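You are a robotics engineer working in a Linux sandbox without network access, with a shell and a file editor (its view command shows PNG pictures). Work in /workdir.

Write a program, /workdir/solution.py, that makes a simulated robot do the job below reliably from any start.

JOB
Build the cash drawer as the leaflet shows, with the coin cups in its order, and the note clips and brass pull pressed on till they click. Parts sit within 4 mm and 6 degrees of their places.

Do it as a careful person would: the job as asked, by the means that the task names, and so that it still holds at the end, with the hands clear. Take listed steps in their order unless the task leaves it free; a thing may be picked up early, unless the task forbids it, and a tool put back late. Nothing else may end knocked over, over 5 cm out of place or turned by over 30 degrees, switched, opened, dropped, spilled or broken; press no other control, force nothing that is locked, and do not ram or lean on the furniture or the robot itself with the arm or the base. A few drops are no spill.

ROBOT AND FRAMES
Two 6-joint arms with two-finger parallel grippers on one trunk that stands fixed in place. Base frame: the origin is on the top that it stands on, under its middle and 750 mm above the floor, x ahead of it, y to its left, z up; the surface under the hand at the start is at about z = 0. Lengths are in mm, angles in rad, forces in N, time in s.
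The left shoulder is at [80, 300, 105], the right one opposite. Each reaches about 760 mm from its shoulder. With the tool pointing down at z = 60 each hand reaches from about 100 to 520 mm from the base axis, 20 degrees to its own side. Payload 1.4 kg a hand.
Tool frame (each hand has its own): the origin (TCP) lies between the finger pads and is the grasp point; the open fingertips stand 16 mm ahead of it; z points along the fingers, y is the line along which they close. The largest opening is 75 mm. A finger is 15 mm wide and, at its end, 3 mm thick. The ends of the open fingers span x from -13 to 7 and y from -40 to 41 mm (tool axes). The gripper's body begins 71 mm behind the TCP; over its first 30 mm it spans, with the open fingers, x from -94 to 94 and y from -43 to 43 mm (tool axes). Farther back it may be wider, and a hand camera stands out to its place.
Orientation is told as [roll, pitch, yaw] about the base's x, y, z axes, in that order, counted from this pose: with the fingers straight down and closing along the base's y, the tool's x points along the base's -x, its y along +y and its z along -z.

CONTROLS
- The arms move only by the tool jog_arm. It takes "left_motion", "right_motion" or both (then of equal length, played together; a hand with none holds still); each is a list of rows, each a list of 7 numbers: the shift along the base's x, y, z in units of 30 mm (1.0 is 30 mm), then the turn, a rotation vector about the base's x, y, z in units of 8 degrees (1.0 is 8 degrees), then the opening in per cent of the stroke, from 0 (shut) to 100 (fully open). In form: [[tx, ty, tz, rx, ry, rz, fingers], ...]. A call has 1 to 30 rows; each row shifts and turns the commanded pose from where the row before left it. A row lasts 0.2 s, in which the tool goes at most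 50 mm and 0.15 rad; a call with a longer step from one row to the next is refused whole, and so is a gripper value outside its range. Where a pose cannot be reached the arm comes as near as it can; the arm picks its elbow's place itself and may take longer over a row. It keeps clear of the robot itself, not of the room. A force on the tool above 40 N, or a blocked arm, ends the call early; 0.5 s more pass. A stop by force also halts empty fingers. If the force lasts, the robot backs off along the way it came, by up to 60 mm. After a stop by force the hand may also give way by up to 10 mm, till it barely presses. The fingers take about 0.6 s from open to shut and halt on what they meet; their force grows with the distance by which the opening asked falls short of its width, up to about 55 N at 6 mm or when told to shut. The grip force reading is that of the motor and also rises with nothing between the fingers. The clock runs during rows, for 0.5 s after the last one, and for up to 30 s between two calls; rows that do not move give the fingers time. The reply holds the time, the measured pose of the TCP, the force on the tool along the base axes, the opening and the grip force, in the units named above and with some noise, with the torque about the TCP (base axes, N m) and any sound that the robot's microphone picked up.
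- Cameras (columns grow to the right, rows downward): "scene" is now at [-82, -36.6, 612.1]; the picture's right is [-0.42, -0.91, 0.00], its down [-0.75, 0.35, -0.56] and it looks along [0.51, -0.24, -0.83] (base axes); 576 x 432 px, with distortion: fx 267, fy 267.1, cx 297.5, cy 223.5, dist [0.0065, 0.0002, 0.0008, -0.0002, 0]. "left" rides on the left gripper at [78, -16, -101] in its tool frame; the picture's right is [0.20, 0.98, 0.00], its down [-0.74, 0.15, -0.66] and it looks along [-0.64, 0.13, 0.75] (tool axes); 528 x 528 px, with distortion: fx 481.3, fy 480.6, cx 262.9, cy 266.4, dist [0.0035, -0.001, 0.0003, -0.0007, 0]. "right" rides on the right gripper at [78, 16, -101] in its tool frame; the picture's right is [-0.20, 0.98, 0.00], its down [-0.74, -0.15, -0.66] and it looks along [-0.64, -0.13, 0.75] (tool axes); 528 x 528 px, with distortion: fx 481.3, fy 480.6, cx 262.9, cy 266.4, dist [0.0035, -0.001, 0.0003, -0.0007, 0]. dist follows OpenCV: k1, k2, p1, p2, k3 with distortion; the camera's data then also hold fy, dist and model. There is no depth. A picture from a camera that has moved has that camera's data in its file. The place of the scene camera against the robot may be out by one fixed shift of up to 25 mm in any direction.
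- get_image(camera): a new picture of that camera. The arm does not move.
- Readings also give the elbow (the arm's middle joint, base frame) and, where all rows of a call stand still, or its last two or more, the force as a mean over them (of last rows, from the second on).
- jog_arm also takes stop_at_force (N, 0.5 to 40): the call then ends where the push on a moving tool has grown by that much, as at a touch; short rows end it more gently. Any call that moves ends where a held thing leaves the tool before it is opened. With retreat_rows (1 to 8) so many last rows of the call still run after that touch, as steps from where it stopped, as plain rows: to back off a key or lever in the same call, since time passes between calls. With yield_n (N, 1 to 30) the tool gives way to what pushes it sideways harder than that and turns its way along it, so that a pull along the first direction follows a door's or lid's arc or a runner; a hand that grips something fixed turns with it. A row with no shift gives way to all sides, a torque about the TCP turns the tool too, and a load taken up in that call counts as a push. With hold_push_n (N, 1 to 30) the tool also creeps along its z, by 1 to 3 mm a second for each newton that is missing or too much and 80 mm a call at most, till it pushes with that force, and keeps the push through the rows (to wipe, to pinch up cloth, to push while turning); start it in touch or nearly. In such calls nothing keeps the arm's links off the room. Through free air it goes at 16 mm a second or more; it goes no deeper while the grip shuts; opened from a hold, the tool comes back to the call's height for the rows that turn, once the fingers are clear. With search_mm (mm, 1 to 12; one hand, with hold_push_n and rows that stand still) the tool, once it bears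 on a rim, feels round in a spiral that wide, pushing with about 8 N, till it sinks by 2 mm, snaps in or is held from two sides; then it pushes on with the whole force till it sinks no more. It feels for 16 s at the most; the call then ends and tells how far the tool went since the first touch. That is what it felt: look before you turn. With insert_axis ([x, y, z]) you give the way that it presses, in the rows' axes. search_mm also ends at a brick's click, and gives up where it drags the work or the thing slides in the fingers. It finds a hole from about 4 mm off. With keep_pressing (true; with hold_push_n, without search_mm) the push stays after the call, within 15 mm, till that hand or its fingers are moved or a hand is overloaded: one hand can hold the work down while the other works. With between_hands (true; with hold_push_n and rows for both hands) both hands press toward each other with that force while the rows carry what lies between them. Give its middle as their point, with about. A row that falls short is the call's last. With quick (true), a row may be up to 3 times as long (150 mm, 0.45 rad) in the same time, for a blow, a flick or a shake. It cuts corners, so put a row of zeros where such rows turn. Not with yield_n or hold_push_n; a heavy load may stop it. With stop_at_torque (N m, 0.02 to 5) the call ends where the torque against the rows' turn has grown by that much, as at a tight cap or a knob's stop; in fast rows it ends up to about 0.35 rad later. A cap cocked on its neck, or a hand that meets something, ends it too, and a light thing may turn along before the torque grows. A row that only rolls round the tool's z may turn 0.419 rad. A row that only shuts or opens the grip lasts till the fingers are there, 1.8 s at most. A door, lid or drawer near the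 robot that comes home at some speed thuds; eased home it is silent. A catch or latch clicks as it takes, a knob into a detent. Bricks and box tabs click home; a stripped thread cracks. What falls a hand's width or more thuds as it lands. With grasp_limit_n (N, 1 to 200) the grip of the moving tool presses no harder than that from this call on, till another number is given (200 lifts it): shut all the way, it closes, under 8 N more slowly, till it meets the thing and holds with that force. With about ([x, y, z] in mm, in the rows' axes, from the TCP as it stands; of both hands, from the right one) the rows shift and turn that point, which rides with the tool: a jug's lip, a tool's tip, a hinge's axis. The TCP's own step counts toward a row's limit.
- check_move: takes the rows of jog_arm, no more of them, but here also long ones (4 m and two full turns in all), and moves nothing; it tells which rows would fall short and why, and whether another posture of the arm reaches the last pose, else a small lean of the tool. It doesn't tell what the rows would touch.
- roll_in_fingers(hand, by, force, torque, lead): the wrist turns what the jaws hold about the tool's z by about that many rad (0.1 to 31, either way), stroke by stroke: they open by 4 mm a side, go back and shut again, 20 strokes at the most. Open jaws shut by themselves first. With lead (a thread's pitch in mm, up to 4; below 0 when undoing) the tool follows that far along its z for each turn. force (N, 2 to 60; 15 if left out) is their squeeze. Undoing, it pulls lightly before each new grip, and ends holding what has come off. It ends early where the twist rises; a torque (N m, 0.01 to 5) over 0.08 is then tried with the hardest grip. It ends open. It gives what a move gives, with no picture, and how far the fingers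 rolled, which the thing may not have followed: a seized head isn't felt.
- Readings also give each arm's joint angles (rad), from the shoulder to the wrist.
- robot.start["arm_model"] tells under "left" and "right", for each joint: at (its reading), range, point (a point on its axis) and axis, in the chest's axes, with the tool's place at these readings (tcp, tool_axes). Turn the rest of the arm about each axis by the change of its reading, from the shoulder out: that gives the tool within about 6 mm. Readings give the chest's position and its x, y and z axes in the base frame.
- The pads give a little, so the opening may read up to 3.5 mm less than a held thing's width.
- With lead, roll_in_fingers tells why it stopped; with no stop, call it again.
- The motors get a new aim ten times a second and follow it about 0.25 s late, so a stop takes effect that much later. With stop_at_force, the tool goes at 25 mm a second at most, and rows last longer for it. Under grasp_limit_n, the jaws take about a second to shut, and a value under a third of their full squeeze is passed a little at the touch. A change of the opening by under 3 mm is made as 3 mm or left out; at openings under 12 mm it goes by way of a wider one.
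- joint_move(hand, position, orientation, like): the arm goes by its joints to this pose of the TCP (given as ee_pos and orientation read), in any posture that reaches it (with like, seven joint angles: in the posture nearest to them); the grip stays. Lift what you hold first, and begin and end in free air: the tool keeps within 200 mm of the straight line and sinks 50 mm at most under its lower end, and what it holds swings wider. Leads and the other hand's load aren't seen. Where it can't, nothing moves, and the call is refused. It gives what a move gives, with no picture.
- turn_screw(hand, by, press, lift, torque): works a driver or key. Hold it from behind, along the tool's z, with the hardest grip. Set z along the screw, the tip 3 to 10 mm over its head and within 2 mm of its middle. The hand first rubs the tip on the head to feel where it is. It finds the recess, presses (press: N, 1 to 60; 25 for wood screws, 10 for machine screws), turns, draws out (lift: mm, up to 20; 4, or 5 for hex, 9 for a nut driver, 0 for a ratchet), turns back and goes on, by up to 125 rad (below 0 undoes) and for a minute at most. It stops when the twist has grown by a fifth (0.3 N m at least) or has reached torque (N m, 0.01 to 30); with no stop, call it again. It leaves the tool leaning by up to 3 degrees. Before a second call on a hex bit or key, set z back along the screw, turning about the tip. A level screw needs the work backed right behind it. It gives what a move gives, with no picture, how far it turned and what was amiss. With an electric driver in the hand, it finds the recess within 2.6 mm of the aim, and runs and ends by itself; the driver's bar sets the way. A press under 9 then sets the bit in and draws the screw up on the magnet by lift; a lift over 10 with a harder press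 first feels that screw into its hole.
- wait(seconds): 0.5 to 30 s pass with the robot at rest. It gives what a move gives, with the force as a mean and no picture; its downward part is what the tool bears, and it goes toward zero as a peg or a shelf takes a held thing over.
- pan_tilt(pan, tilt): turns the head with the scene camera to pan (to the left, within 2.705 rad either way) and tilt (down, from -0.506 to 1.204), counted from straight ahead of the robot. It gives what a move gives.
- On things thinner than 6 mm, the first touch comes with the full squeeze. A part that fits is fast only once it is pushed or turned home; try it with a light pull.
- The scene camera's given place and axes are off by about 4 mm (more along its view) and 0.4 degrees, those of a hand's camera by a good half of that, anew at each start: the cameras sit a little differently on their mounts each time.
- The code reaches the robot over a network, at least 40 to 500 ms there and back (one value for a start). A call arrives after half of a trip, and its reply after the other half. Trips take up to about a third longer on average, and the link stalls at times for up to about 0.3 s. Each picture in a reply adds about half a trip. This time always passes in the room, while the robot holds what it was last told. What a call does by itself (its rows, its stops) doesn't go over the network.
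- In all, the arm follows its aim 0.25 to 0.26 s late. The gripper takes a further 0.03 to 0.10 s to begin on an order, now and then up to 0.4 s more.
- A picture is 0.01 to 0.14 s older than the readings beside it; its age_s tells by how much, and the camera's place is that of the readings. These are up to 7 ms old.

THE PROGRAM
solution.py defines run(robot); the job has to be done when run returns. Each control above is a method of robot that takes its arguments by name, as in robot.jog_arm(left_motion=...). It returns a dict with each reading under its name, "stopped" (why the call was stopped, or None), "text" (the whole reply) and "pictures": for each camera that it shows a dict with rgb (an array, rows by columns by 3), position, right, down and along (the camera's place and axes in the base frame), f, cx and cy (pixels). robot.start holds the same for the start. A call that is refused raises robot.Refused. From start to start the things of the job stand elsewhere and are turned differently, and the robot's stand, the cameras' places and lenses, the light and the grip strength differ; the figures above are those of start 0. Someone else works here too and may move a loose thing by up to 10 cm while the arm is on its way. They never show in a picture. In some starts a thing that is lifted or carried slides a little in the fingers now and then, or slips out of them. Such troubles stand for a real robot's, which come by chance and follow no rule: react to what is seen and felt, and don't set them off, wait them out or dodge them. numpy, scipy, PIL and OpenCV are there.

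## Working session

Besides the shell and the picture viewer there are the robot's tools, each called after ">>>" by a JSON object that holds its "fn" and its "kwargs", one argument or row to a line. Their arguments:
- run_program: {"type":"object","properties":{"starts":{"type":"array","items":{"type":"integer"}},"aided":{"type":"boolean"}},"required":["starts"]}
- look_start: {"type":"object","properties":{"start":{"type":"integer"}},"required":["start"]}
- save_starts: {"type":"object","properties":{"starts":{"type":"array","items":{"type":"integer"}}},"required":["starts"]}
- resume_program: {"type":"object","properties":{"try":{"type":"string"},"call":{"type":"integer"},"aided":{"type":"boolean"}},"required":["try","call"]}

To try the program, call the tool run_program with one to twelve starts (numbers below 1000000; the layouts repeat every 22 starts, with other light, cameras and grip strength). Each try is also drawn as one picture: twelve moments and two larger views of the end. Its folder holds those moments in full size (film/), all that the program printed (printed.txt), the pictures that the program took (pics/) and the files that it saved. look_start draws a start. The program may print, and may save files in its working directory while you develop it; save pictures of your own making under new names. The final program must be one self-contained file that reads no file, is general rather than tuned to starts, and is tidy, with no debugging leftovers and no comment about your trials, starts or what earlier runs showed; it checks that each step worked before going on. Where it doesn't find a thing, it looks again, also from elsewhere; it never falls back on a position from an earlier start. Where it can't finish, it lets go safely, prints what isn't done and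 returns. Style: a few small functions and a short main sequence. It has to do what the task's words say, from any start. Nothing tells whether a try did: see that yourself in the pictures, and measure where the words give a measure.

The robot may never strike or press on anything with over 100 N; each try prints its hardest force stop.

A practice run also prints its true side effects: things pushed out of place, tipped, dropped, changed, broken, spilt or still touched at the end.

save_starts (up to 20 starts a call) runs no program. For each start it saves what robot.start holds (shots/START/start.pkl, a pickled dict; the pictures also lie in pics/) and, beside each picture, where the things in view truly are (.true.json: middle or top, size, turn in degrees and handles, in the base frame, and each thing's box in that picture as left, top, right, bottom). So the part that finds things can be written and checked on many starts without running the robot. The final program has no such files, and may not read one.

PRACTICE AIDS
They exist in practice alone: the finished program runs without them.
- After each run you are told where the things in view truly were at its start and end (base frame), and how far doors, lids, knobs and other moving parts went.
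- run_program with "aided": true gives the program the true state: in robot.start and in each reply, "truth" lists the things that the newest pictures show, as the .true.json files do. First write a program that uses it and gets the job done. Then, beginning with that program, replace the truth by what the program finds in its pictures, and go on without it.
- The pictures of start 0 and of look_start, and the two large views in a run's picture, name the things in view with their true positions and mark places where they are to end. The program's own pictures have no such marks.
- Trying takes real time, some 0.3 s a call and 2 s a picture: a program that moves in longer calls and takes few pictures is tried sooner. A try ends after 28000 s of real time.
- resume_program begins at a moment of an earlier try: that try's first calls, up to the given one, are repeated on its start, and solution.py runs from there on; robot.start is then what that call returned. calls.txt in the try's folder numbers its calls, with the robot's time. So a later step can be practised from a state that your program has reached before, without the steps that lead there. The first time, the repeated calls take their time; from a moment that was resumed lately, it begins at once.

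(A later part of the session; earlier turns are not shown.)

```bash
cd /workdir && cat src/a_geometry.py src/b_parts.py src/c_arm.py
```

```text
"""Builds the cash drawer of the leaflet with two arms.

Every thing is a solid model whose edges are matched to the camera pictures. One Kalman filter
holds the places of all things, the cameras and the errors of the arms. Lengths are in mm.
"""
import itertools
from contextlib import suppress
from functools import lru_cache
from types import SimpleNamespace

import cv2
import numpy as np
from scipy.optimize import linear_sum_assignment
from scipy.spatial import ConvexHull
from scipy.spatial.transform import Rotation


class Trouble(Exception):
    """A step did not work."""


class Stopped(Trouble):
    """The robot ended a move early."""


# ---------------------------------------------------------------- poses and solids

def pose(x=0, y=0, z=0, roll=0, pitch=0, yaw=0):
    """A 4x4 pose from a place and angles in degrees."""
    T = np.eye(4)
    T[:3, :3] = Rotation.from_euler('xyz', [roll, pitch, yaw], degrees=True).as_matrix()
    T[:3, 3] = x, y, z
    return T


def from_twist(twist):
    """Poses from shifts and rotation vectors."""
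    twist = np.array(twist, float)
    T = np.broadcast_to(np.eye(4), twist.shape[:-1] + (4, 4)).copy()
    T[..., :3, :3] = Rotation.from_rotvec(twist[..., 3:]).as_matrix()
    T[..., :3, 3] = twist[..., :3]
    return T


def to_twist(T):
    return np.r_[T[:3, 3], Rotation.from_matrix(T[:3, :3]).as_rotvec()]


def inv(T):
    return np.linalg.inv(T)


def apply(T, points):
    return np.asarray(points, float) @ np.swapaxes(T[..., :3, :3], -1, -2) + T[..., None, :3, 3]


def skew(v):
    return np.cross(np.eye(3), v)


def adjoint(T):
    R = T[:3, :3]
    return np.block([[R, skew(T[:3, 3]) @ R], [np.zeros((3, 3)), R]])


def norm(v):
    return np.linalg.norm(v, axis=-1)


def box(x0, x1, y0, y1, z0, z1):
    return np.array(list(itertools.product((x0, x1), (y0, y1), (z0, z1))), float)


def rod(a, b, radius, sides=8):
    a, b = np.array(a, float), np.array(b, float)
    u, v = np.linalg.svd([b - a])[2][1:]
    turn = np.arange(sides)[:, None] * 2 * np.pi / sides
    ring = radius * (u * np.cos(turn) + v * np.sin(turn))
    return np.r_[a + ring, b + ring]


def mirrored(*solids):
    return [np.array(solid) * [1, side, 1] for solid in solids for side in (1, -1)]


class Shape:
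    """A union of convex solids, with flat marks drawn on it."""

    def __init__(self, solids, marks=()):
        self.solids = [np.array(corners, float) for corners in solids]
        self.planes, edges = [], []
        for corners in self.solids:
            planes = ConvexHull(corners).equations
            planes = planes[np.unique(planes.round(3) + 0.0, axis=0, return_index=True)[1]]
            on = (np.abs(corners @ planes[:, :3].T + planes[:, 3]) < 0.02).astype(int)
            self.planes.append(planes)
            edges += list(corners[np.argwhere(np.triu(on @ on.T, 1) >= 2)])
        self.solid_edges = len(edges)
        for mark in marks:
            edges += list(np.stack([mark, np.roll(mark, 1, axis=0)], axis=1))
        self.edges = np.array(edges, float)
        self.corners = np.vstack(self.solids)
        self.middle = (self.corners.min(0) + self.corners.max(0)) / 2
        self.radius = norm(self.corners - self.middle).max()
        self.skins = {}

    def edge_pieces(self, step):
        """Middles and half-lengths of pieces of the edges, and the edge that each is on."""
        start, run = self.edges[:, 0], self.edges[:, 1] - self.edges[:, 0]
        count = np.maximum(1, np.round(norm(run) / step)).astype(int)
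        edge = np.repeat(np.arange(len(count)), count)
        share = (np.concatenate([np.arange(n) for n in count]) + 0.5) / count[edge]
        return start[edge] + run[edge] * share[:, None], (run / count[:, None])[edge] / 2, edge

    def gap(self, points, far=30.0):
        """Distance of points from the shape, negative inside it and at most `far`."""
        gaps = np.full(points.shape[:-1], far)
        near = (np.abs(points - self.middle) < np.ptp(self.corners, axis=0) / 2 + far).all(-1)
        if near.any():
            gaps[near] = np.min([(planes[:, :3] @ points[near].T + planes[:, 3:]).max(0) for planes in self.planes], 0)
        return np.minimum(gaps, far)

    def skin(self, step):
        """Points all over the surface, about a step apart."""
        if step not in self.skins:
            points = [self.corners]
            for corners in self.solids:
                for a, b, c in corners[ConvexHull(corners).simplices]:
                    n = int(max(norm([a - b, b - c, c - a])) / step * 1.5) + 1
                    i, j = np.nonzero(np.add.outer(np.arange(n + 1), np.arange(n + 1)) <= n)
                    points.append(a + np.outer(i / n, b - a) + np.outer(j / n, c - a))
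            points = np.vstack(points)
            self.skins[step] = points[np.unique(np.floor(points / step), axis=0, return_index=True)[1]]
        return self.skins[step]


# ---------------------------------------------------------------- the things of the job
# In each thing's own frame x points to the drawer's back, y to its left and z up.

def case_shape():
    def tail(z, x, neck, wide):
        return [[-103.5, 141 + s * neck, z] for s in (1, -1)] + [[x, 141 + s * wide, z] for s in (1, -1)]
    return Shape([box(-103.5, 111.5, -140, 140, 0, 8)] + mirrored(
        box(-103.5, 111.5, 140, 147, 0, 60), box(-103.5, -45.8, 135, 140, 8, 60),
        box(-39.2, 86.65, 135, 140, 8, 60), box(99.35, 111.5, 135, 140, 8, 60),
        tail(0, -111.5, 4, 6) + tail(56, -111.5, 4, 6), tail(56, -111.5, 4, 6) + tail(60, -108.4, 2.4, 4.4)))


def rack_shape():
    teeth = (-112, -94), (-86, -56), (-48, -18), (-10, 21), (35, 70), (90, 112.5)
    return Shape([box(-112, 112.5, -94, 94, 0, 6)] + mirrored(*(box(*tooth, 71, 85, 6, 16.8) for tooth in teeth)))


def back_shape():
    holes = [box(-3.15, 3.15, y - 3.15, y + 3.15, 26, 26)[[0, 2, 6, 4]] for y in (-92, 0, 92)]
    return Shape([box(-2.1, 6, -139, 139, -26, 26), box(-6, -2.1, -42.7, 42.7, -26, 26)]
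                 + mirrored(box(-6, -2.1, 49.3, 139, -26, 26)), holes)


def rail_shape():
    return Shape([box(-3, 3, -139, 139, -17, -0.5), box(-3, 3, -42.5, 42.5, -0.5, 17)]
                 + mirrored(box(-3, 3, 49.5, 139, -0.5, 17)))


def divider_shape():
    crest = [[x, y, z] for x, z in ((-28, 11), (96.5, 11), (96.5, 23), (-12, 23)) for y in (-3, 3)]
    return Shape([box(-96.5, -39.55, -3, 3, -23, -5.7), box(-32.45, 96.5, -3, 3, -23, -5.7),
                  box(-96.5, 96.5, -3, 3, -5.7, 11), crest])


def front_shape():
    sockets = [box(9, 9, y - 4.5, y + 4.5, -35, 19)[[0, 1, 3, 2]] for y in (-141, 141)]
    keyhole = rod([-9, 0, 0], [-10, 0, 0], 9, 12)[:12]
    return Shape([box(-9, 9, -158, 158, -35, 30)] + mirrored(box(-9, 9, 25.7, 158, 30, 35)), sockets + [keyhole])


def cup_shape():
    def ring(a, b, cut, z):
        half = np.array([[a, b - cut, z], [a - cut, b, z], [cut - a, b, z], [-a, b - cut, z]])
        return np.r_[half, half * [-1, -1, 1]]
    rings = [ring(28, 21, 3, 30), ring(26, 19, 2, 30), ring(26.7, 19, 3, 0), ring(24.7, 17, 2, 0)]
    walls = [np.vstack([r[[i - 1, i]] for r in rings]) for i in range(8)]
    return Shape(walls + [np.r_[rings[3], ring(24.7, 17, 2, 2)], box(25, 28, -14.2, 14.2, 30, 54)])


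def clip_shape():
    head = np.r_[box(-6.5, 6.5, -12, 12, 1.5, 17.1), box(-5.6, 5.6, -12.9, 12.9, 1.5, 17.1), box(-5.6, 5.6, -12, 12, 0.6, 18)]
    peg = np.r_[box(-2.9, 2.9, -2.9, 2.9, -7.3, 0.6), box(-1.5, 1.5, -1.5, 1.5, -10.4, -10.4)[::2]]
    wire = [-6.5, 9.1, 8.2], [-21.1, 9.1, 7.3], [-81.7, 9.1, -46.1]
    return Shape([head, peg, rod([-81.7, -12.8, -46.1], [-81.7, 12.8, -46.1], 3.9, 12)]
                 + mirrored(rod(*wire[:2], 0.8, 4), rod(*wire[1:], 0.8, 4)))


def pull_shape():
    return Shape([box(-11.6, 11.6, -25, 25, 0, 2.2), box(9.2, 11.6, -25, 25, -16.3, 0),
                  box(-11.6, -9.2, -25, 25, -14.1, 0), box(-24, -9.2, -25, 25, -16.3, -14.1)])


def leaflet_shape():
    cells = [box(0, 0, y, y + 102, z, z + 89) for y in (-204, -102, 0, 102) for z in (96, 185)]
    cells += [box(0, 0, y, y + 204, 7, 96) for y in (-204, 0)]
    return Shape([apply(LEAFLET_FACE, box(0, 2, -213.5, 213.5, 0, 304))], [apply(LEAFLET_FACE, c[[0, 1, 3, 2]]) for c in cells])


@lru_cache(maxsize=None)
def finger_shape(opening, grow=0.0):
    def section(z, x0, x1, inner, outer):
        return [[x, opening / 2 + y, z] for x in (x0 - grow, x1 + grow) for y in (inner - grow / 4, outer + grow)]
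    cuts = [section(15.5 + grow, -5, 5.6, 0, 2.6), section(-14.5, -26, 6, 0, 7.2),
            section(-36, -50, 6.2, 1.2, 16), section(-51, -95, 6.3, 2, 21.5), section(-70, -95, 6.3, 2, 24)]
    slider = box(-95, 10, -opening / 2 - 25, opening / 2 + 25, -80, -65)
    return Shape(mirrored(*(a + b for a, b in zip(cuts, cuts[1:]))) + [slider])


def grasps(place, width, tilts, shifts=(0,), back=0, cost=0.0, presses=True):
    """Grasps that close along the y of `place` and come down its z, tilted about y, shifted along x and drawn back."""
    return [SimpleNamespace(pose=place @ pose(shift, pitch=tilt) @ pose(z=back, yaw=flip) @ TOOL_DOWN, width=width,
                            cost=cost + (shift / 25) ** 2, presses=presses)
            for tilt in tilts for shift in shifts for flip in (0, 180)]


def kind(shape, weight=0.0, holds=(), rests=(), stops=(0,), propped=(), lumps=(), clicks=False):
    """A sort of thing.

    rests: the ways it can lie on the table, the upright one first; propped: ways it may lie on something.
    stops: the heights over its place at which it meets the drawer when off its line.
    lumps: the solids that bear its colour, if not all.
    """
    rests = [pose(z=-apply(rest, shape.corners)[:, 2].min()) @ rest for rest in rests]
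    return SimpleNamespace(shape=shape, weight=weight, grasps=holds, rests=rests, stops=stops, entry=stops[0],
                           propped=list(propped), clicks=clicks, lumps=[shape.solids[k] for k in lumps] or [shape.corners],
                           painted=Shape([shape.solids[k] for k in lumps] or shape.solids))


TOOL_DOWN = pose(pitch=180)
LEAFLET_FACE = pose(pitch=32.3)
LEANS, SLANTS = range(-24, 25, 8), (-58, -52, -45, -38, -32, 32, 38, 45, 52, 58)
UPRIGHT, ON_SIDES, ON_ENDS = [pose()], [pose(roll=90), pose(roll=-90)], [pose(pitch=90), pose(pitch=-90)]
JIG = kind(Shape([box(112.8, 127.8, -69.5, 69.5, 0, 11.5), box(-119.5, -104.5, -69.5, 69.5, 0, 5.4)]
                 + mirrored(box(-68.3, 68.3, 148.1, 163.1, 0, 11.5))))
CASE = kind(case_shape())
RACK = kind(rack_shape())
HOLDER = kind(Shape([box(-7, 7, -70, 70, 0, 51), box(-58, -42, -134.5, -79.5, 0, 30)]))
LEAFLET = kind(leaflet_shape())
BACK = kind(back_shape(), 1.1, grasps(pose(z=12, yaw=90), 12, LEANS, (-20, 0, 20)), UPRIGHT + ON_ENDS, [52])
RAIL = kind(rail_shape(), 0.35, grasps(pose(z=6, yaw=90), 6, LEANS, (-20, 0, 20)), UPRIGHT + ON_ENDS, [52])
DIVIDER = kind(divider_shape(), 0.3, grasps(pose(-16, z=10), 6, LEANS, (0, 8)), UPRIGHT + ON_SIDES, [52, 16.5])
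FRONT = kind(front_shape(), 2.7, grasps(pose(z=16, yaw=90), 18, LEANS, (-15, 0, 15)), UPRIGHT + ON_ENDS, [54])
CUP = kind(cup_shape(), 0.15, grasps(pose(26.5, z=52, yaw=90), 3, LEANS) + grasps(pose(26.5, z=42, yaw=90), 3, SLANTS, back=14),
           UPRIGHT + ON_SIDES + ON_ENDS + [pose(pitch=204)], [68])
CLIP = kind(clip_shape(), 0.15, grasps(pose(z=19), 25.6, range(-40, 33, 8))
            + grasps(pose(z=14, yaw=90), 13, SLANTS, back=15.5, cost=1, presses=False),
            [pose(pitch=25.7)] + ON_SIDES + [pose(pitch=219)], [10.4], [pose(z=50)], lumps=(0, 2), clicks=True)
PULL = kind(pull_shape(), 0.4,
            grasps(pose(z=5, yaw=90), 23.2, range(-40, 41, 8), (-12, 0, 12)) + grasps(pose(-5, z=4), 50, LEANS, cost=2),
            UPRIGHT + ON_ENDS[:1] + [pose(pitch=180), pose(pitch=-53)] + ON_SIDES, [21.3, 16.3], [pose(z=32)], clicks=True)

HAND = Shape([box(-95, 12, -44, 44, -101, -71), rod([-44, 0, -101], [-44, 0, -190], 40), box(68, 104, -34, 34, -128, -92),
              box(-10, 68, -24, 24, -145, -105)])
DRAWER = Shape([box(-140, 128, -165, 165, 0, 76)])
STAND = Shape([rod([0, 0, 0], [0, 0, 25], 55), rod([0, 0, 0], [-135, 0, 560], 30)] + mirrored(box(22, 98, 196, 404, 0, 3)))
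BENCHES = Shape([box(158, 600, 62, 1200, 70, 101), box(240, 600, 62, 1200, 0, 190),
                 box(100, 155, 420, 1200, 0, 44), box(62, 155, 390, 1200, 0, 18)])


# ---------------------------------------------------------------- the filter

class Filter:
    """Kalman filter over small corrections to all poses and calibrations."""

    SIZE = 192

    def __init__(self):
        self.x, self.cov, self.used = np.zeros(self.SIZE), np.zeros((self.SIZE, self.SIZE)), 0

    def add(self, sigma):
        slots = slice(self.used, self.used + len(sigma))
        self.used = slots.stop
        self.reset(slots, np.diag(np.square(sigma)))
        return slots

    def reset(self, slots, cov):
        self.x[slots] = self.cov[slots] = self.cov[:, slots] = 0
        self.cov[slots, slots] = cov

    def observe(self, slope, error, sigma):
        """Takes in that a quantity, which depends on the state by `slope`, is `error` more than was thought."""
        link = self.cov @ slope
        gain = link / (slope @ link + sigma ** 2)
        self.x, self.cov = self.x + gain * error, self.cov - np.outer(gain, link)

    def fade(self, slots, keep, sigma):
        """Lets a passing error forget its past."""
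        self.x[slots] *= keep
        self.cov[slots] *= keep
        self.cov[:, slots] *= keep
        self.cov[slots, slots] += np.eye(slots.stop - slots.start) * sigma ** 2 * (1 - keep ** 2)


def spread(sigma, about=np.eye(4)):
    """Covariance of a pose from doubts (mm, degrees) along the axes of a frame that rides on it."""
    A = adjoint(about) * np.r_[sigma[:3], np.radians(sigma[3:])]
    return A @ A.T


class Node:
    """An estimated pose, in the world or on a parent."""

    def __init__(self, kalman):
        self.kalman, self.slots = kalman, kalman.add(np.zeros(6))
        self.base, self.parent = np.eye(4), None

    def put(self, local, cov, parent=None):
        self.base, self.parent = local, parent
        self.kalman.reset(self.slots, cov)
        return self

    def doubt(self, cov):
        self.kalman.cov[self.slots, self.slots] += cov

    @property
    def local(self):
        return self.base @ from_twist(self.kalman.x[self.slots])

    @property
    def pose(self):
        return self.parent.pose @ self.local if self.parent else self.local

    def jacobian(self):
        J = adjoint(inv(self.local)) @ self.parent.jacobian() if self.parent else np.zeros((6, Filter.SIZE))
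        J[:, self.slots] += np.eye(6)
        return J


# ---------------------------------------------------------------- the arms

JOINTS = [0, 1, 3, 4, 5, 6]
STIFFNESS = np.array([80, 80, 80, 10, 10, 10]) * 1000.0
PLAY = 0.0025
ORIGIN = SimpleNamespace(pose=np.eye(4))


def picture_pose(picture):
    u, _, v = np.linalg.svd(np.array([picture[key] for key in ('right', 'down', 'along')], float).T)
    T = pose(*picture['position'])
    T[:3, :3] = u @ v
    return T


class Arm:
    """Kinematics, calibration and motion of one arm. `q` is read, `command` is what was asked."""

    def __init__(self, robot, side, kalman):
        self.robot, self.side, self.kalman = robot, side, kalman
        model, chest = robot.start['arm_model'][side], np.array(robot.start['chest position'])
        self.home, self.limits, axes, points = (np.array(model[key])[JOINTS] for key in ('at', 'range', 'axis', 'point'))
        self.limits[2, 0] = 0.45  # a straighter elbow loses control of the reach
        self.axes, self.points = axes / norm(axes)[:, None], points + chest
        self.screws = np.zeros((6, 4, 4))
        for screw, axis, point in zip(self.screws, self.axes, self.points):
            screw[:3] = np.c_[skew(axis), np.cross(point, axis)]
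        self.tool = pose(*(model['tcp'] + chest))
        self.tool[:3, :3] = Rotation.from_matrix(np.transpose(model['tool_axes'])).as_matrix()
        self.usual = np.array([0, 0.3, 1.5, 1.25, 1.57, 0])
        self.shift, self.offset, self.scale, self.play = (kalman.add(np.zeros(n)) for n in (3, 6, 6, 6))
        self.forget()
        self.lags, self.sense = np.array([[0] * 6, [4, 14, 11, 11, 11, 10], [-5, -20, -16, -11, -11, -11]]) / 1000, np.zeros(6, int)
        self.q, self.load, self.grasp, self.other, self.clicks = self.home, None, None, None, 0
        self.read(robot.start)
        self.command, self.grip = self.q, min(100, self.width / 0.75)
        self.mount = inv(self.forward(self.q, raw=True)) @ picture_pose(robot.start['pictures'][side])
        self.camera = Node(kalman).put(self.mount, spread([1.5, 1.5, 2, 0.25, 0.25, 0.25]), self)

    def forget(self):
        """Starts the calibration afresh: the joints may be out by degrees, yet the tool by millimetres only."""
        link = np.eye(21)
        link[:3, 3:9] = -self.rates(self.usual, raw=True)[1][:3]
        link *= [7, 7, 6, 0.02, 0.02, 0.03, 0.06, 0.05, 0.05, 0.004, 0.012, 0.008, 0.008, 0.004, 0.004] + [PLAY] * 6
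        self.kalman.reset(slice(self.shift.start, self.play.stop), link @ link.T)

    def chain(self, q, raw=False):
        """Tool poses, joint axes and points on them; with the calibration unless raw."""
        x = self.kalman.x * (not raw)
        turn = q + x[self.offset] + x[self.play] + x[self.scale] * (q - self.usual) - self.home
        T, axes, points = pose(*x[self.shift]), [], []
        for j, screw in enumerate(self.screws):
            angle = turn[..., j, None, None]
            T = T @ (np.eye(4) + np.sin(angle) * screw + (1 - np.cos(angle)) * (screw @ screw))
            axes.append(T[..., :3, :3] @ self.axes[j])
            points.append(T[..., :3, :3] @ self.points[j] + T[..., :3, 3])
        return T @ self.tool, np.stack(axes, -2), np.stack(points, -2)

    def forward(self, q, raw=False):
        return self.chain(q, raw)[0]

    def rates(self, q, raw=False):
        """Tool poses, and the tool's speed and spin for each joint."""
        T, axes, points = self.chain(q, raw)
        return T, np.concatenate([np.cross(axes, T[..., None, :3, 3] - points), axes], -1).swapaxes(-1, -2)

    @property
    def pose(self):
        return self.forward(self.q)

    def jacobian(self):
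        T, rates = self.rates(self.q)
        J = np.zeros((6, Filter.SIZE))
        J[:3, self.shift] = np.eye(3)
        J[:, self.offset] = J[:, self.play] = rates
        J[:, self.scale] = rates * (self.q - self.usual)
        return np.kron(np.eye(2), T[:3, :3].T) @ J

    def first_guess(self, T):
        q = np.broadcast_to(self.usual, T.shape[:-2] + (6,)).copy()
        wrist = T[..., :3, 3] - 165 * T[..., :3, 2] - self.points[0]
        q[..., 0] = np.arctan2(wrist[..., 1], wrist[..., 0]) * self.axes[0, 2]
        R = inv(self.forward(q)) @ T
        twist = np.arctan2(R[..., 1, 0] - R[..., 0, 1], R[..., 0, 0] + R[..., 1, 1])
        q[..., 5] = twist * (self.axes[5] @ self.tool[:3, 2])
        return q

    def solve(self, T, q=None, margin=0.025, lever=200, raw=False):
        """Joint angles nearest to tool poses, and the miss in mm; a radian counts as `lever` mm."""
        q = self.first_guess(T) if q is None else np.broadcast_to(q, T.shape[:-2] + (6,))
        low, high = self.limits[:, 0] + margin, self.limits[:, 1] - margin
        for _ in range(16):
            now, J = self.rates(q, raw)
            turn = np.cross(now[..., :3, :3], T[..., :3, :3], axis=-2).sum(-1) / 2
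            error = np.concatenate([T[..., :3, 3] - now[..., :3, 3], turn * lever], -1)[..., None]
            J[..., 3:, :] *= lever
            free = np.ones(q.shape, bool)
            for _ in range(2):
                A = (J * free[..., None, :]).swapaxes(-1, -2)
                step = np.linalg.solve(A @ A.swapaxes(-1, -2) + np.eye(6) * lever ** 2 / 400, A @ error)[..., 0]
                free &= ~((q >= high) & (step > 0) | (q <= low) & (step < 0))
            q = np.clip(q + step / np.maximum(1, np.abs(step).max(-1, keepdims=True) / 0.45), low, high)
            if np.abs(step).max() < 1e-4:
                break
        miss = self.forward(q, raw) - T
        return q, np.sqrt((miss[..., :3, 3] ** 2).sum(-1) + (miss[..., :3, :3] ** 2).sum((-1, -2)) * lever ** 2 / 2)

    def read(self, reply):
        told = pose(*reply[self.side + '_ee_pos'], *np.degrees(reply[self.side + '_orientation'])) @ TOOL_DOWN
        q = self.solve(told, np.array(reply[self.side + '_joint angles'])[JOINTS], margin=-0.2, raw=True)[0]
        self.kalman.fade(self.play, np.exp(-np.abs(q - self.q).sum() / 1.2), PLAY)
        self.q, self.width = q, reply[self.side + '_grip_width']
        self.force = np.array(reply[self.side + '_wrist_force'])

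    def send(self, commands):
        """Plays joint commands as rows, and counts the clicks heard."""
        for first in range(0, len(commands), 30):
            batch = np.clip(commands[first:first + 30], *self.limits.T)
            T = self.forward(np.vstack([self.command, batch]), raw=True)
            turns = Rotation.from_matrix(T[1:, :3, :3] @ T[:-1, :3, :3].swapaxes(1, 2)).as_rotvec(degrees=True)
            rows = np.c_[np.diff(T[:, :3, 3], axis=0) / 30, turns / 8, np.full(len(batch), self.grip)]
            try:
                reply = self.robot.jog_arm(**{self.side + '_motion': rows.tolist()})
            except self.robot.Refused as refusal:
                raise Trouble(f'a move was refused: {refusal}') from refusal
            self.read(reply)
            self.other.read(reply)
            self.command, self.clicks = batch[-1], self.clicks + any(word in reply['text'] for word in ('click', 'snap'))
            if reply['stopped']:
                self.command = self.q
                raise Stopped(f'the {self.side} arm was stopped: {reply["stopped"]}')
            if self.load and not self.grips():
                raise Trouble('it slipped out of the fingers')

    def grips(self):
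        """Whether the opening is that of the last grasp."""
        return max(1, self.grasp.width - 4) < self.width < self.grasp.width + 2

    def follow(self, way, speed=40, force=np.zeros(3), still=1, free=False):
        """Moves through joint angles, at most `speed` mm a row, leading each joint by its lag.

        A move that is `free` of all touch has to arrive, and teaches the lags.
        """
        way = np.vstack([self.q, way])
        way = way[np.r_[True, norm(np.diff(way, axis=0))[:-1] > 0.002, True]]
        way = np.delete(way, -2, 0) if len(way) > 2 and norm(way[-1] - way[-2]) < 0.002 else way
        T = self.forward(way)
        steps = np.diff(way, axis=0)
        rows = np.maximum(norm(np.diff(T[:, :3, 3], axis=0)) / speed, norm(steps) / min(0.1, speed / 300))
        clock = np.r_[0, np.cumsum(rows + 1e-9)]
        count = int(clock[-1]) + 2
        share = np.arange(1, count + 1) / count
        ease = min(1.0, 2.5 / count) / (2 * np.pi)
        times = (share - ease * np.sin(2 * np.pi * share)) * clock[-1]
        path = np.array([np.interp(times, clock, angles) for angles in way.T]).T
        commands, force = [], force + [0, 0, self.load.kind.weight if self.load else 0]
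        for q, step in zip(path, steps[np.clip(np.searchsorted(clock, times) - 1, 0, len(steps) - 1)]):
            self.sense = np.sign(step).astype(int) * (np.ptp(way, axis=0) > 0.002)
            commands.append(q + self.lag(self.sense) + self.rates(q)[1][:3].T @ force / STIFFNESS)
        self.send(self.evened(commands + commands[-1:] * still))
        if free:
            miss = way[-1] - self.q
            if np.abs(miss).max() > 0.08:
                raise Trouble(f'the {self.side} arm was held back')
            self.lags[self.sense, range(6)] += 0.2 * np.clip(miss, -0.012, 0.012) * (steps[-3:].sum(0) * self.sense > 0.005)

    def push(self, force=0):
        """Bears down with a force from where the tool is; with none, it eases off."""
        self.follow([self.q], force=np.array([0, 0, -force]), still=2)

    def lag(self, sense):
        """How far each joint trails its command when it turns this way."""
        return self.lags[sense, range(6)]

    def evened(self, commands):
        """Splits steps that are too long for a row."""
        out = [self.command]
        for q in commands:
            shift = norm(np.diff(self.forward(np.array([out[-1], q]), raw=True)[:, :3, 3], axis=0))[0]
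            turn = norm(self.rates(q, raw=True)[1][3:] @ (q - out[-1]))
            out += list(np.linspace(out[-1], q, int(max(shift / 45, turn / 0.135)) + 2)[1:])
        return np.array(out[1:])

    def line(self, T, speed=20, **options):
        """Moves the tool straight to a pose, or as near as the joints allow."""
        start = self.pose
        shift, turn = T[:3, 3] - start[:3, 3], to_twist(inv(start) @ T)[3:]
        share = np.linspace(0, 1, int(max(norm(shift) / 12, norm(turn) / 0.1)) + 2)[1:, None]
        poses = start @ from_twist(share * np.r_[0, 0, 0, turn])
        poses[:, :3, 3] += share * shift
        self.follow(self.solve(poses, self.q, margin=0.012, lever=100)[0], speed, **options)

    def settle(self, T, within=1.5, tries=3):
        """Nudges the joints till the tool reads as at the pose."""
        goal = self.solve(T, self.q, margin=0.012, lever=100)[0]
        for _ in range(tries):
            error = np.clip(goal - self.q, -0.04, 0.04)
            if norm(self.rates(self.q)[1] @ error * [1, 1, 0.6, 100, 100, 100]) < within:
                return
            sense = np.sign(error).astype(int) * (np.abs(error) > 0.002)
            lead = np.where(sense == self.sense, np.clip(self.command - self.q, -0.04, 0.04), self.lag(sense))
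            command = np.where(sense, self.q + 0.8 * error + lead, self.command)
            self.sense = np.where(sense, sense, self.sense)
            self.send(self.evened([(self.command + command) / 2, command]))

    def open(self, width):
        """Sets the opening in mm and waits for the fingers."""
        self.grip = float(np.clip(width / 0.75, 0, 100))
        self.send([self.command] * 3)

    def links(self, q):
        """Shoulder, elbow, the forearm's end and the wrist."""
        return self.chain(q)[2][..., 1:5, :]

    def solids(self):
        """The arm as it stands, as (node, shape) pairs."""
        joints = self.links(self.q)
        rods = [rod(a - (b - a) * 30 / norm(b - a), b + (b - a) * 30 / norm(b - a), 45) for a, b in zip(joints, joints[1:])]
        foot = rod(self.points[0] * [1, 1, 0], self.points[0] + [0, 0, 80], 55)
        return [(ORIGIN, Shape(rods + [foot])), (self, HAND), (self, finger_shape(round(self.width), 1.5))]
```

```bash
cd /workdir && cat src/d_vision.py src/e_world.py
```

```text
# ---------------------------------------------------------------- pictures

DIRECTIONS = 12
LOG_COLOUR = np.array([[0.33, 0.33, 0.33], [1, 0, -1], [0.7, -1.4, 0.7]], np.float32)


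class Outline(SimpleNamespace):
    """Pieces of visible edges: points and runs in the camera's frame, pixels, normals, weights."""


class View:
    """An undistorted picture. `scene` lists what is in it, as (node, shape) pairs."""

    def __init__(self, picture, camera, scene):
        self.camera, self.scene, self.maps = camera, scene, {}
        self.focal = np.array([picture['f'], picture.get('fy', picture['f'])])
        self.centre = np.array([picture['cx'], picture['cy']])
        self.size = np.array(picture['rgb'].shape[1::-1])
        K = np.c_[np.r_[np.diag(self.focal), [[0, 0]]], np.r_[self.centre, 1]]
        grid = cv2.initUndistortRectifyMap(K, np.array(picture.get('dist', np.zeros(5))), None, K, self.size, cv2.CV_32FC1)
        self.rgb = cv2.remap(picture['rgb'], *grid, cv2.INTER_CUBIC, borderMode=cv2.BORDER_REPLICATE)
        self.colour = np.log(self.rgb.astype(np.float32) + 20) @ LOG_COLOUR.T
        self.open = np.ones(self.size[::-1], np.uint8)

    def pixels(self, points):
        return points[..., :2] / np.maximum(points[..., 2:], 5) * self.focal + self.centre

    def project(self, points):
        return self.pixels(apply(inv(self.camera.pose), points))

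    def rays(self, pixels):
        return np.c_[(pixels - self.centre) / self.focal, np.ones(len(pixels))]

    def on_level(self, pixels, z):
        """Where the rays of pixels meet a height."""
        T = self.camera.pose
        rays = self.rays(pixels) @ T[:3, :3].T
        return T[:3, 3] + rays * (z - T[2, 3]) / np.minimum(rays[:, 2:], -1e-3)

    def lookup(self, image, pixels):
        """Values of an image at pixels, zero outside it."""
        u, v = np.moveaxis(np.rint(pixels).astype(int), -1, 0)
        inside = (u >= 0) & (v >= 0) & (u < self.size[0]) & (v < self.size[1])
        return image[v * inside, u * inside] * inside

    def paint(self, image, shape, T, value):
        for corners in shape.solids:
            points = apply(inv(self.camera.pose) @ T, corners)
            ahead, behind = points[points[:, 2] > 20][:, None], points[points[:, 2] <= 20]
            cuts = ahead + (behind - ahead) * (ahead[..., 2:] - 20) / (ahead[..., 2:] - behind[:, 2:])
            if len(ahead):
                pixels = self.pixels(np.r_[ahead[:, 0], cuts.reshape(-1, 3)])
                cv2.fillConvexPoly(image, cv2.convexHull(np.rint(pixels).astype(np.int32)), value)
        return image

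    def cast(self, placed, pixels):
        """Depth, normal and index of the nearest of (shape, pose) pairs under each pixel."""
        rays = self.rays(pixels)
        depth, normal, index = np.full(len(rays), 1e5), np.zeros((len(rays), 3)), np.full(len(rays), -1)
        for k, (shape, T) in enumerate(placed):
            for corners, planes in zip(shape.solids, shape.planes):
                points = apply(T, corners)
                if points[:, 2].max() < 5:
                    continue
                drawn = self.pixels(points)
                near = np.nonzero(((pixels >= drawn.min(0)) & (pixels <= drawn.max(0))).all(1) | (points[:, 2].min() < 5))[0]
                if not len(near):
                    continue
                normals = planes[:, :3] @ T[:3, :3].T
                slope = rays[near] @ normals.T + 1e-12
                meet = (normals @ T[:3, 3] - planes[:, 3]) / slope
                entries = np.where(slope < 0, meet, -1e9)
                entry = entries.max(1)
                hit = (entry > 0) & (entry < np.where(slope < 0, 1e9, meet).min(1)) & (entry < depth[near])
                depth[near[hit]], normal[near[hit]], index[near[hit]] = entry[hit], normals[entries.argmax(1)[hit]], k
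        return depth, normal, index

    def outline(self, bodies, piece=10, beyond=0):
        """The edges of bodies that should show; `beyond` widens the picture and sees through the robot."""
        to_camera = inv(self.camera.pose)
        scene = [(body, body.shape) for body in bodies]
        scene += [(node, shape) for node, shape in self.scene
                  if node not in bodies and (node.known if isinstance(node, Body) else not beyond)]
        placed = [(shape, to_camera @ node.pose) for node, shape in scene]
        columns = []
        for k, (shape, T) in enumerate(placed[:len(bodies)]):
            points, runs, edge = shape.edge_pieces(piece * np.median(norm(apply(T, shape.corners))) / self.focal[0])
            columns.append((points, apply(T, points), runs @ T[:3, :3].T, edge, np.full(len(edge), k), edge >= shape.solid_edges))
        local, points, runs, edge, body, drawn = (np.concatenate(column) for column in zip(*columns))
        pixels = self.pixels(points)
        along = self.pixels(points + runs) - pixels
        keep = (points[:, 2] > 20) & (norm(along) > 0.8)
        keep &= ((pixels > 2 - beyond) & (pixels < self.size - 3 + beyond)).all(1) if beyond else self.lookup(self.open, pixels) > 0
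        keep = np.nonzero(keep)[0]
        across = along[keep, ::-1] * [1, -1] / norm(along[keep])[:, None]
        probes = (pixels[keep] + np.array([0, -0.7, 0.7, -3, 3])[:, None, None] * across).reshape(-1, 2)
        depth, normal, index = self.cast(placed, probes)
        hits, normal = (self.rays(probes) * depth[:, None]).reshape(5, -1, 3), normal.reshape(5, -1, 3)
        index = index.reshape(5, -1)

        def differ(a, b):
            bent = ((normal[a] * normal[b]).sum(1) < 0.85) | (np.abs(((hits[a] - hits[b]) * normal[a]).sum(1)) > 1.2)
            return (index[a] != index[b]) | (index[a] >= 0) & bent
        shows = (hits[0, :, 2] > points[keep, 2] - 0.5) & (differ(1, 2) | drawn[keep]) & (index[1:3] == body[keep]).any(0)
        shows = np.nonzero(shows)[0]
        shows = shows[np.unique(np.c_[pixels[keep] / 2, np.abs(across[:, 0]) * 3][shows].round(), axis=0, return_index=True)[1]]
        weight = np.minimum(1, norm(along[keep]) * 2 / piece) * np.where(differ(1, 3) | differ(2, 4), 0.3, 1)
        keep = keep[shows]
        return Outline(local=local[keep], points=points[keep], runs=runs[keep], pixels=pixels[keep], along=along[keep],
                       across=across[shows], weight=weight[shows], edge=edge[keep], body=body[keep])

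    def edges_near(self, outline, reach):
        """Offsets and strengths of the four clearest picture edges across each piece."""
        steps = np.arange(-reach - 1.5, reach + 1.51, 0.5)
        grid = (outline.pixels[:, None, None] + steps[:, None, None] * outline.across[:, None, None]
                + np.linspace(-0.8, 0.8, 5)[:, None] * outline.along[:, None, None]).astype(np.float32)
        flat = grid.reshape(len(grid), -1, 2)
        colour = cv2.remap(self.colour, flat, None, cv2.INTER_LINEAR).reshape(*grid.shape[:3], 3).mean(2)
        usable = cv2.remap(self.open, flat, None, cv2.INTER_NEAREST).reshape(grid.shape[:3]).min(2)
        change = norm(colour[:, 4:] - colour[:, :-4]) * usable[:, 2:-2]
        a, b, c = change[:, :-2], change[:, 1:-1], change[:, 2:]
        strength = np.where((b > a) & (b >= c) & (a > 0) & (c > 0), b, 0)
        offset = steps[3:-3] + 0.25 * (a - c) / np.minimum(a - 2 * b + c, -1e-9) * (strength > 0)
        best = np.argsort(-strength, axis=1)[:, :4]
        return np.take_along_axis(offset, best, 1), np.take_along_axis(strength, best, 1)

    def edge_maps(self, blur):
        """Edge strength by direction, spread over `blur` pixels and near zero on average."""
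        if None not in self.maps:
            smooth = cv2.GaussianBlur(self.colour, (0, 0), 0.8)
            dx, dy = cv2.Sobel(smooth, -1, 1, 0, ksize=1), cv2.Sobel(smooth, -1, 0, 1, ksize=1)
            y, x = np.mgrid[-5:6, -5:6]
            maps = []
            for angle in np.arange(DIRECTIONS) * np.pi / DIRECTIONS:
                c, s = float(np.cos(angle)), float(np.sin(angle))
                kernel = np.exp(-((x * c + y * s) / 0.6) ** 2 / 2 - ((y * c - x * s) / 3) ** 2 / 2)
                maps.append(cv2.transform(cv2.filter2D(dx * c + dy * s, -1, kernel / kernel.sum()) ** 2, np.ones((1, 3))))
            maps = np.array(maps)
            self.maps[None] = maps / (maps + 0.005) * (maps / (maps.max(0) + 1e-9)) ** 3 * self.open
        if blur not in self.maps:
            usable, window, maps = self.open.astype(np.float32), (20 + 6 * blur,) * 2, []
            for strength in self.maps[None]:
                strength = cv2.GaussianBlur(cv2.dilate(strength, np.ones((blur // 2 * 2 + 1,) * 2)), (0, 0), blur * 0.6)
                maps.append((strength - 0.7 * cv2.blur(strength * usable, window) / (cv2.blur(usable, window) + 1e-3)) * usable)
            self.maps[blur] = np.pad(maps, ((0, 0), (1, 1), (1, 1)))
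        return self.maps[blur]

    def edge_score(self, outline, moves, blur):
        """How well an outline lies on picture edges after each of some moves in the camera's frame."""
        maps, count, scores = self.edge_maps(blur), len(outline.points), []
        ends = np.r_[outline.points, outline.points + outline.runs]
        ends = np.c_[ends, np.ones(2 * count)].T.astype(np.float32)
        lens = np.c_[np.r_[np.diag(self.focal), [[0, 0]]], np.r_[self.centre, 1], np.zeros(3)]
        for first in range(0, len(moves), 400):
            u, v, depth = ((lens @ moves[first:first + 400]).astype(np.float32) @ ends).swapaxes(0, 1)
            u, v = u / np.maximum(depth, 5), v / np.maximum(depth, 5)
            angle = np.arctan2(u[:, count:] - u[:, :count], v[:, :count] - v[:, count:])
            rows = np.clip(v[:, :count] + 1.5, 0, self.size[1] + 1).astype(int)
            columns = np.clip(u[:, :count] + 1.5, 0, self.size[0] + 1).astype(int)
            scores.append(maps[np.rint(angle * (DIRECTIONS / np.pi)).astype(int) % DIRECTIONS, rows, columns] @ outline.weight)
        return np.concatenate(scores)

    def relative(self, body):
        """A body's pose in the camera's frame, and how its twist there depends on the filter's state."""
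        T = inv(self.camera.pose) @ body.pose
        return T, adjoint(T) @ body.jacobian() - self.camera.jacobian()

    def slopes(self, outline):
        """Pixels across each piece for each part of a twist in the camera's frame."""
        scaled = outline.across * self.focal / outline.points[:, 2:]
        slope = np.c_[scaled, -(scaled * outline.points[:, :2]).sum(1) / outline.points[:, 2]]
        return np.c_[slope, np.cross(outline.points, slope)]


def anneal(score, size, blurs, first=3000, keep=40, children=25):
    """Maximises score(samples of a unit normal, blur), from coarse to fine."""
    random = np.random.default_rng(0)
    samples, step = np.r_[np.zeros((1, size)), random.normal(size=(first, size))], 0.35
    for blur in blurs:
        best = samples[np.argsort(-score(samples, blur))[:keep]]
        jumps = random.normal(size=(keep, children, size)) * random.uniform(0.2, 1.3, (keep, children, 1)) * step
        samples, step = np.r_[best, (best[:, None] + jumps).reshape(-1, size)], step * 0.72
    return samples[score(samples, blurs[-1]).argmax()]


def coarse_state(view, bodies):
    """The filter state that best lays the bodies, taken as one, on the picture's edges."""
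    kalman = view.camera.kalman
    outline = view.outline(bodies, piece=14, beyond=40)
    if len(outline.points) < 6:
        return kalman.x
    T, J = view.relative(bodies[np.bincount(outline.body, outline.weight).argmax()])
    cov, slopes = J @ kalman.cov @ J.T, view.slopes(outline)
    doubt = np.sqrt(np.percentile(((slopes @ cov) * slopes).sum(1), 75))
    if doubt < 2:
        return kalman.x
    pivot = pose(*outline.points.mean(0))
    J = adjoint(inv(pivot)) @ J
    root = np.linalg.cholesky(J @ kalman.cov @ J.T + np.eye(6) * 1e-10)

    def score(samples, blur):
        moves = pivot @ from_twist(samples @ root.T) @ inv(pivot)
        return view.edge_score(outline, moves, blur) - 0.25 * (samples ** 2).sum(1)
    best = anneal(score, 6, [blur for blur in (10, 10, 6, 6, 4, 4, 2, 2, 1, 1) if blur < doubt], int(min(4000, doubt * 200)))
    return kalman.x + kalman.cov @ J.T @ np.linalg.solve(root.T, best)


def fit(view, bodies, least=0.4, roughness=0.2):
    """Corrects the filter by the edges of bodies. Returns each body's share of edges found and edges due.

    The correction is kept only if the share of all is at least `least`.
    """
    kalman = view.camera.kalman
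    prior, support = kalman.x, {body: (0, 0) for body in bodies}
    kalman.x = coarse_state(view, bodies)
    for reach, gate in (6, 2.5), (4, 1.4), (3, 0.8):
        outline = view.outline(bodies)
        if outline.weight.sum() < 3:
            kalman.x = prior
            return support
        offsets, strengths = view.edges_near(outline, reach)
        strengths = strengths ** 2 / (strengths ** 2 + 0.06 ** 2) * np.sqrt(strengths / (strengths.max(1, keepdims=True) + 1e-9))
        shown, member = np.unique(outline.body, return_inverse=True)
        J = np.vstack([view.relative(bodies[k])[1] for k in shown])
        H = (np.eye(len(shown))[member][:, :, None] * view.slopes(outline)[:, None]).reshape(len(member), -1)
        _, edge, count = np.unique(outline.edge * 100 + member, return_inverse=True, return_counts=True)
        variance = gate ** 2 + np.minimum(count[edge], 8) * (roughness * view.focal[0] / outline.points[:, 2]) ** 2
        cov, start, step = J @ kalman.cov @ J.T, J @ (kalman.x - prior), np.zeros(len(J))
        for width in np.linspace(1.5, 1, 6) * gate:
            odds = strengths * np.exp(-0.5 * ((offsets - (H @ step)[:, None]) / width) ** 2)
            found = odds.sum(1) / (odds.sum(1) + 0.15)
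            weighted = H.T * found * outline.weight / variance
            gain = np.linalg.inv(np.eye(len(J)) + weighted @ H @ cov)
            pull = gain @ weighted @ ((odds * offsets).sum(1) / (odds.sum(1) + 1e-9) + H @ start)
            step = cov @ pull - start
        kalman.x = prior + kalman.cov @ J.T @ pull
    for k, body in enumerate(bodies):
        weight = outline.weight * (outline.body == k)
        support[body] = (weight @ found / max(weight.sum(), 1e-9), weight.sum())
    if overall(support)[0] < least:
        kalman.x = prior
    else:
        link = kalman.cov @ J.T
        shrink = link @ gain @ weighted @ H @ link.T
        kalman.cov = kalman.cov - (shrink + shrink.T) / 2
    return support


def overall(support):
    """The share of edges found and the edges due, over all bodies of a fit."""
    shares, weights = np.transpose(list(support.values()))
    return shares @ weights / max(weights.sum(), 1e-9), weights.sum()


# ---------------------------------------------------------------- the workplace

class Body(Node):
    """A thing on the table. `known`: it has a place; `sure`: that place can guide a camera."""

    def __init__(self, kalman, name, kind, colour, goal):
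        super().__init__(kalman)
        self.name, self.kind, self.shape, self.colour, self.goal = name, kind, kind.shape, colour, goal
        self.known = self.sure = self.clicked = self.fitted = False
        self.failed = []

    @property
    def middle(self):
        return apply(self.pose, [self.shape.middle])[0]

    def lay(self, T, sigma, parent=None):
        """Puts the body at a pose in the world, with doubts along the world's axes."""
        upright = inv(T) @ pose(*apply(T, [self.shape.middle])[0])
        self.known, self.sure = True, False
        return self.put(inv(parent.pose) @ T if parent else T, spread(sigma, upright), parent)


class World:
    """The robot, the things and what is known of them."""

    def __init__(self, robot):
        self.robot, self.kalman, self.random = robot, Filter(), np.random.default_rng(0)
        self.arms = left, right = [Arm(robot, side, self.kalman) for side in ('left', 'right')]
        left.other, right.other = right, left
        mast = Node(self.kalman).put(np.eye(4), spread([12, 12, 12, 0, 0, 0]))
        self.head = Node(self.kalman).put(np.eye(4), spread([3, 3, 5, 0.3, 0.3, 0.3]), mast)
        self.bodies, self.planned, self.overview, self.table_colour = [], [], None, None
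        self.jig, self.case, self.leaflet = self.add('jig', JIG), self.add('case', CASE), self.add('leaflet', LEAFLET)
        self.rack, self.holder = self.add('rack', RACK), self.add('clip holder', HOLDER)
        self.boards = [self.add('back board', BACK, goal=pose(93, 0, 34)), self.add('cross rail', RAIL, goal=pose(-42.5, 0, 25)),
                       *(self.add('divider', DIVIDER, goal=pose(-6.5, y, 31)) for y in (46, -46)),
                       self.add('oak front', FRONT, goal=pose(-112.7, 0, 41))]
        self.cups = [self.add(f'{name} cup', CUP, name) for name in ('red', 'green', 'blue', 'yellow', 'black', 'white')]
        self.clips = [self.add('note clip', CLIP, 'black', pose(93, y, 60)) for y in (0, 92, -92)]
        self.pull = self.add('brass pull', PULL, 'brass', pose(-112.7, 0, 71))
        self.parts = self.boards + self.cups + self.clips + [self.pull]

    def add(self, name, kind, colour='wood', goal=None):
        self.bodies.append(Body(self.kalman, name, kind, colour, goal))
        return self.bodies[-1]

    def things(self, *but):
        """All that stands in the room besides the arms, as (node, shape) pairs."""
        around = [(self.jig, BENCHES)] * self.jig.known + self.planned
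        return [(body, body.shape) for body in self.bodies if body.known and body not in but] + around + [(ORIGIN, STAND)]

    # ---- seeing

    def snap(self, arm=None):
        """A picture from a hand or from the head, with the robot masked out."""
        name = arm.side if arm else 'scene'
        picture = self.robot.get_image(camera=name)['pictures'][name]
        if arm:
            robot = [(arm, finger_shape(round(arm.width), 1.5))] + arm.other.solids()
        else:
            self.head.base = picture_pose(picture)
            robot = self.arms[0].solids() + self.arms[1].solids()
        robot.append((ORIGIN, STAND))
        view = View(picture, arm.camera if arm else self.head, [(body, body.shape) for body in self.bodies] + robot)
        for node, shape in robot:
            view.paint(view.open, shape, node.pose, 0)
        view.open = cv2.erode(view.open, np.ones((7, 7)), borderValue=0)
        for holder in self.arms:
            if holder.load:
                load = view.paint(np.zeros_like(view.open), holder.load.shape, holder.load.pose, 1)
                view.open[4:-4, 4:-4] |= cv2.dilate(load, np.ones((15, 15)))[4:-4, 4:-4]
        return view

    def orient(self, view, *but):
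        """Corrects the camera by the things whose places are sure; true if the picture bore that out."""
        marks = [body for body in self.bodies if body.sure and body not in but and not isinstance(body.parent, Arm)]
        share, weight = overall(fit(view, marks))
        return weight > 20 and share >= 0.4

    # ---- keeping clear

    def room(self, arm, q, opening=None, but=()):
        """The least gap between the room and the arm with its load, for each set of joint angles."""
        groups = [finger_shape(round(min(75, arm.width if opening is None else opening))).skin(7), HAND.skin(16)]
        if arm.load and arm.load not in but:
            groups.append(apply(arm.load.local, arm.load.shape.skin(9)))
        points = apply(arm.forward(q), np.vstack(groups))
        shoulder, elbow, *_ = joints = arm.links(q).swapaxes(0, 1)
        upper = (elbow - shoulder)[:, None]
        along = np.clip(((points - shoulder[:, None]) * upper).sum(-1) / (upper ** 2).sum(-1), -0.4, 1)
        gaps = np.minimum(points[..., 2], norm(points - shoulder[:, None] - along[..., None] * upper) - 52).min(1)
        bones = np.concatenate([np.linspace(a, b, 6, axis=1) for a, b in zip(joints[1:], joints[2:])], axis=1)
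        for node, shape in self.things(arm.load, *but) + ([] if arm.other in but else arm.other.solids()):
            T = inv(node.pose)
            near = norm(points.mean(1) - apply(node.pose, [shape.middle])) < shape.radius + 330
            gaps[near] = np.minimum(gaps[near], shape.gap(apply(T, points[near])).min(1))
            gaps = np.minimum(gaps, shape.gap(apply(T, bones), 75.0).min(1) - 45)
        return gaps

    def is_clear(self, arm, way):
        """Whether a way keeps its distance from everything, as far as its ends allow."""
        counts = np.ceil(norm(np.diff(way, axis=0)) / 0.06).astype(int)
        path = np.vstack([way[:1]] + [np.linspace(a, b, n + 1)[1:] for a, b, n in zip(way, way[1:], counts)])
        gone = np.r_[0, np.cumsum(norm(np.diff(path, axis=0)))]
        ends = self.room(arm, path[[0, -1]])
        due = np.minimum(ends - 2, ends * 0.6 - 1)[:, None] + np.maximum(0, np.array([gone, gone[-1] - gone]) - 0.5) * 25
        due = np.minimum(18, due.min(0))
        return all((self.room(arm, path[k::3]) >= due[k::3]).all() for k in range(min(3, len(path))))

    def ways(self, arm, goal):
        """Ways to joint angles that pass over all loose things, from the straightest to ever wider ones."""
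        ends = np.array([arm.q, goal])
        tools = arm.forward(ends)
        lowest = apply(tools, np.r_[[[0, 0, 16]], apply(arm.load.local, arm.load.shape.corners) if arm.load else np.zeros((0, 3))])
        least = tools[:, 2, 3] + np.maximum(0, 76 - lowest[..., 2].min(1)) * (norm(tools[0, :2, 3] - tools[1, :2, 3]) > 25)
        raised = np.tile(tools, (6, 1, 1, 1))
        raised[..., 2, 3] = np.maximum(least, least.max() + np.array([[-1000], [0], [25], [55], [90], [130]]))
        raised = arm.solve(raised, ends, lever=30)[0]
        for up, over in raised:
            yield np.array([arm.q, up, over, goal])
        for k in range(150):
            up, over = raised[self.random.integers(len(raised))]
            via = (up + over) / 2 + self.random.normal(size=6) * [0.5, 0.7, 0.7, 0.7, 0.3, 0.8] * (0.3 + k / 100)
            yield np.array([arm.q, up, np.clip(via, *(arm.limits + [0.05, -0.05]).T), over, goal])

    def travel(self, arm, goal, alone=True):
        """Moves an arm to joint angles without touching anything, after the other arm has made way."""
        if alone and not arm.other.load:
            self.park(arm.other)
        for way in self.ways(arm, goal):
            if self.is_clear(arm, way):
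                return arm.follow(way[1:], 36 if arm.load else 44, free=True)
        raise Trouble(f'no free way for the {arm.side} arm')

    def is_parked(self, arm):
        return norm(arm.q[:3] - PARKED[:3]) < 0.2

    def park(self, *arms):
        for arm in arms or self.arms:
            if not self.is_parked(arm):
                self.travel(arm, np.r_[PARKED, arm.q[5]], alone=False)

    def look_from_above(self, pan=0.0):
        """Takes the arms out of the way and a picture with the head."""
        self.park()
        self.robot.pan_tilt(pan=pan, tilt=0.95)
        self.overview = self.snap()
        if self.jig.sure:
            self.orient(self.overview)
        return self.overview

    def viewpoints(self, arm, point, distance, but, room):
        """Joint angles from which a hand's camera sees a point, and what it costs to go there."""
        sight = np.array([78 - 0.48 * distance, 0, 0.88 * distance - 101])
        tools = np.array([pose(*point, yaw=yaw) @ pose(roll=roll, pitch=pitch) @ TOOL_DOWN @ pose(*-sight)
                          for yaw in range(0, 360, 20) for pitch in (-30, -15, 0, 15) for roll in (-20, 0, 20)])
        q, miss = arm.solve(tools)
        q, tools = q[miss < 6], tools[miss < 6]
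        if not len(q):
            return q, np.zeros(0)
        lines = np.linspace(apply(tools, [arm.mount[:3, 3]])[:, 0], point, 20, axis=1)[:, :-1]
        seen = np.min([shape.gap(apply(inv(node.pose), lines)).min(1) for node, shape in self.things(*but)], 0)
        good = (self.room(arm, q, 75, but=[arm.other]) > room) & (tools[:, 2, 3] > 92)
        return q[good], (norm((q - arm.q) * [1, 1, 1, 1, 1, 0.5]) + np.maximum(0, 15 - seen) / 6)[good]

    def look(self, arms, point, distance=210, but=(), avoid=(), room=18):
        """Takes a picture of a point with the hand that comes to it best, away from viewpoints to avoid."""
        options = []
        for arm in arms:
            for factor in 1, 1.25, 1.6:
                q, cost = self.viewpoints(arm, point, distance * factor, but, room)
                eyes = apply(arm.forward(q), [arm.mount[:3, 3]])[:, 0]
                cost += sum(np.maximum(0, 6 - norm(eyes - eye) / 25) for eye in avoid) + 4 * (factor - 1)
                options += [(c, arm, angles) for c, angles in zip(cost + self.is_parked(arm), q)]
        if not options:
            raise Trouble('no hand can see the place')
        _, arm, q = min(options, key=lambda option: option[0])
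        self.travel(arm, q)
        if arm.grip < 100:
            arm.open(75)
        return self.snap(arm)


PARKED = np.array([-1.75, 0.0, 1.55, 1.1, 1.57])
```

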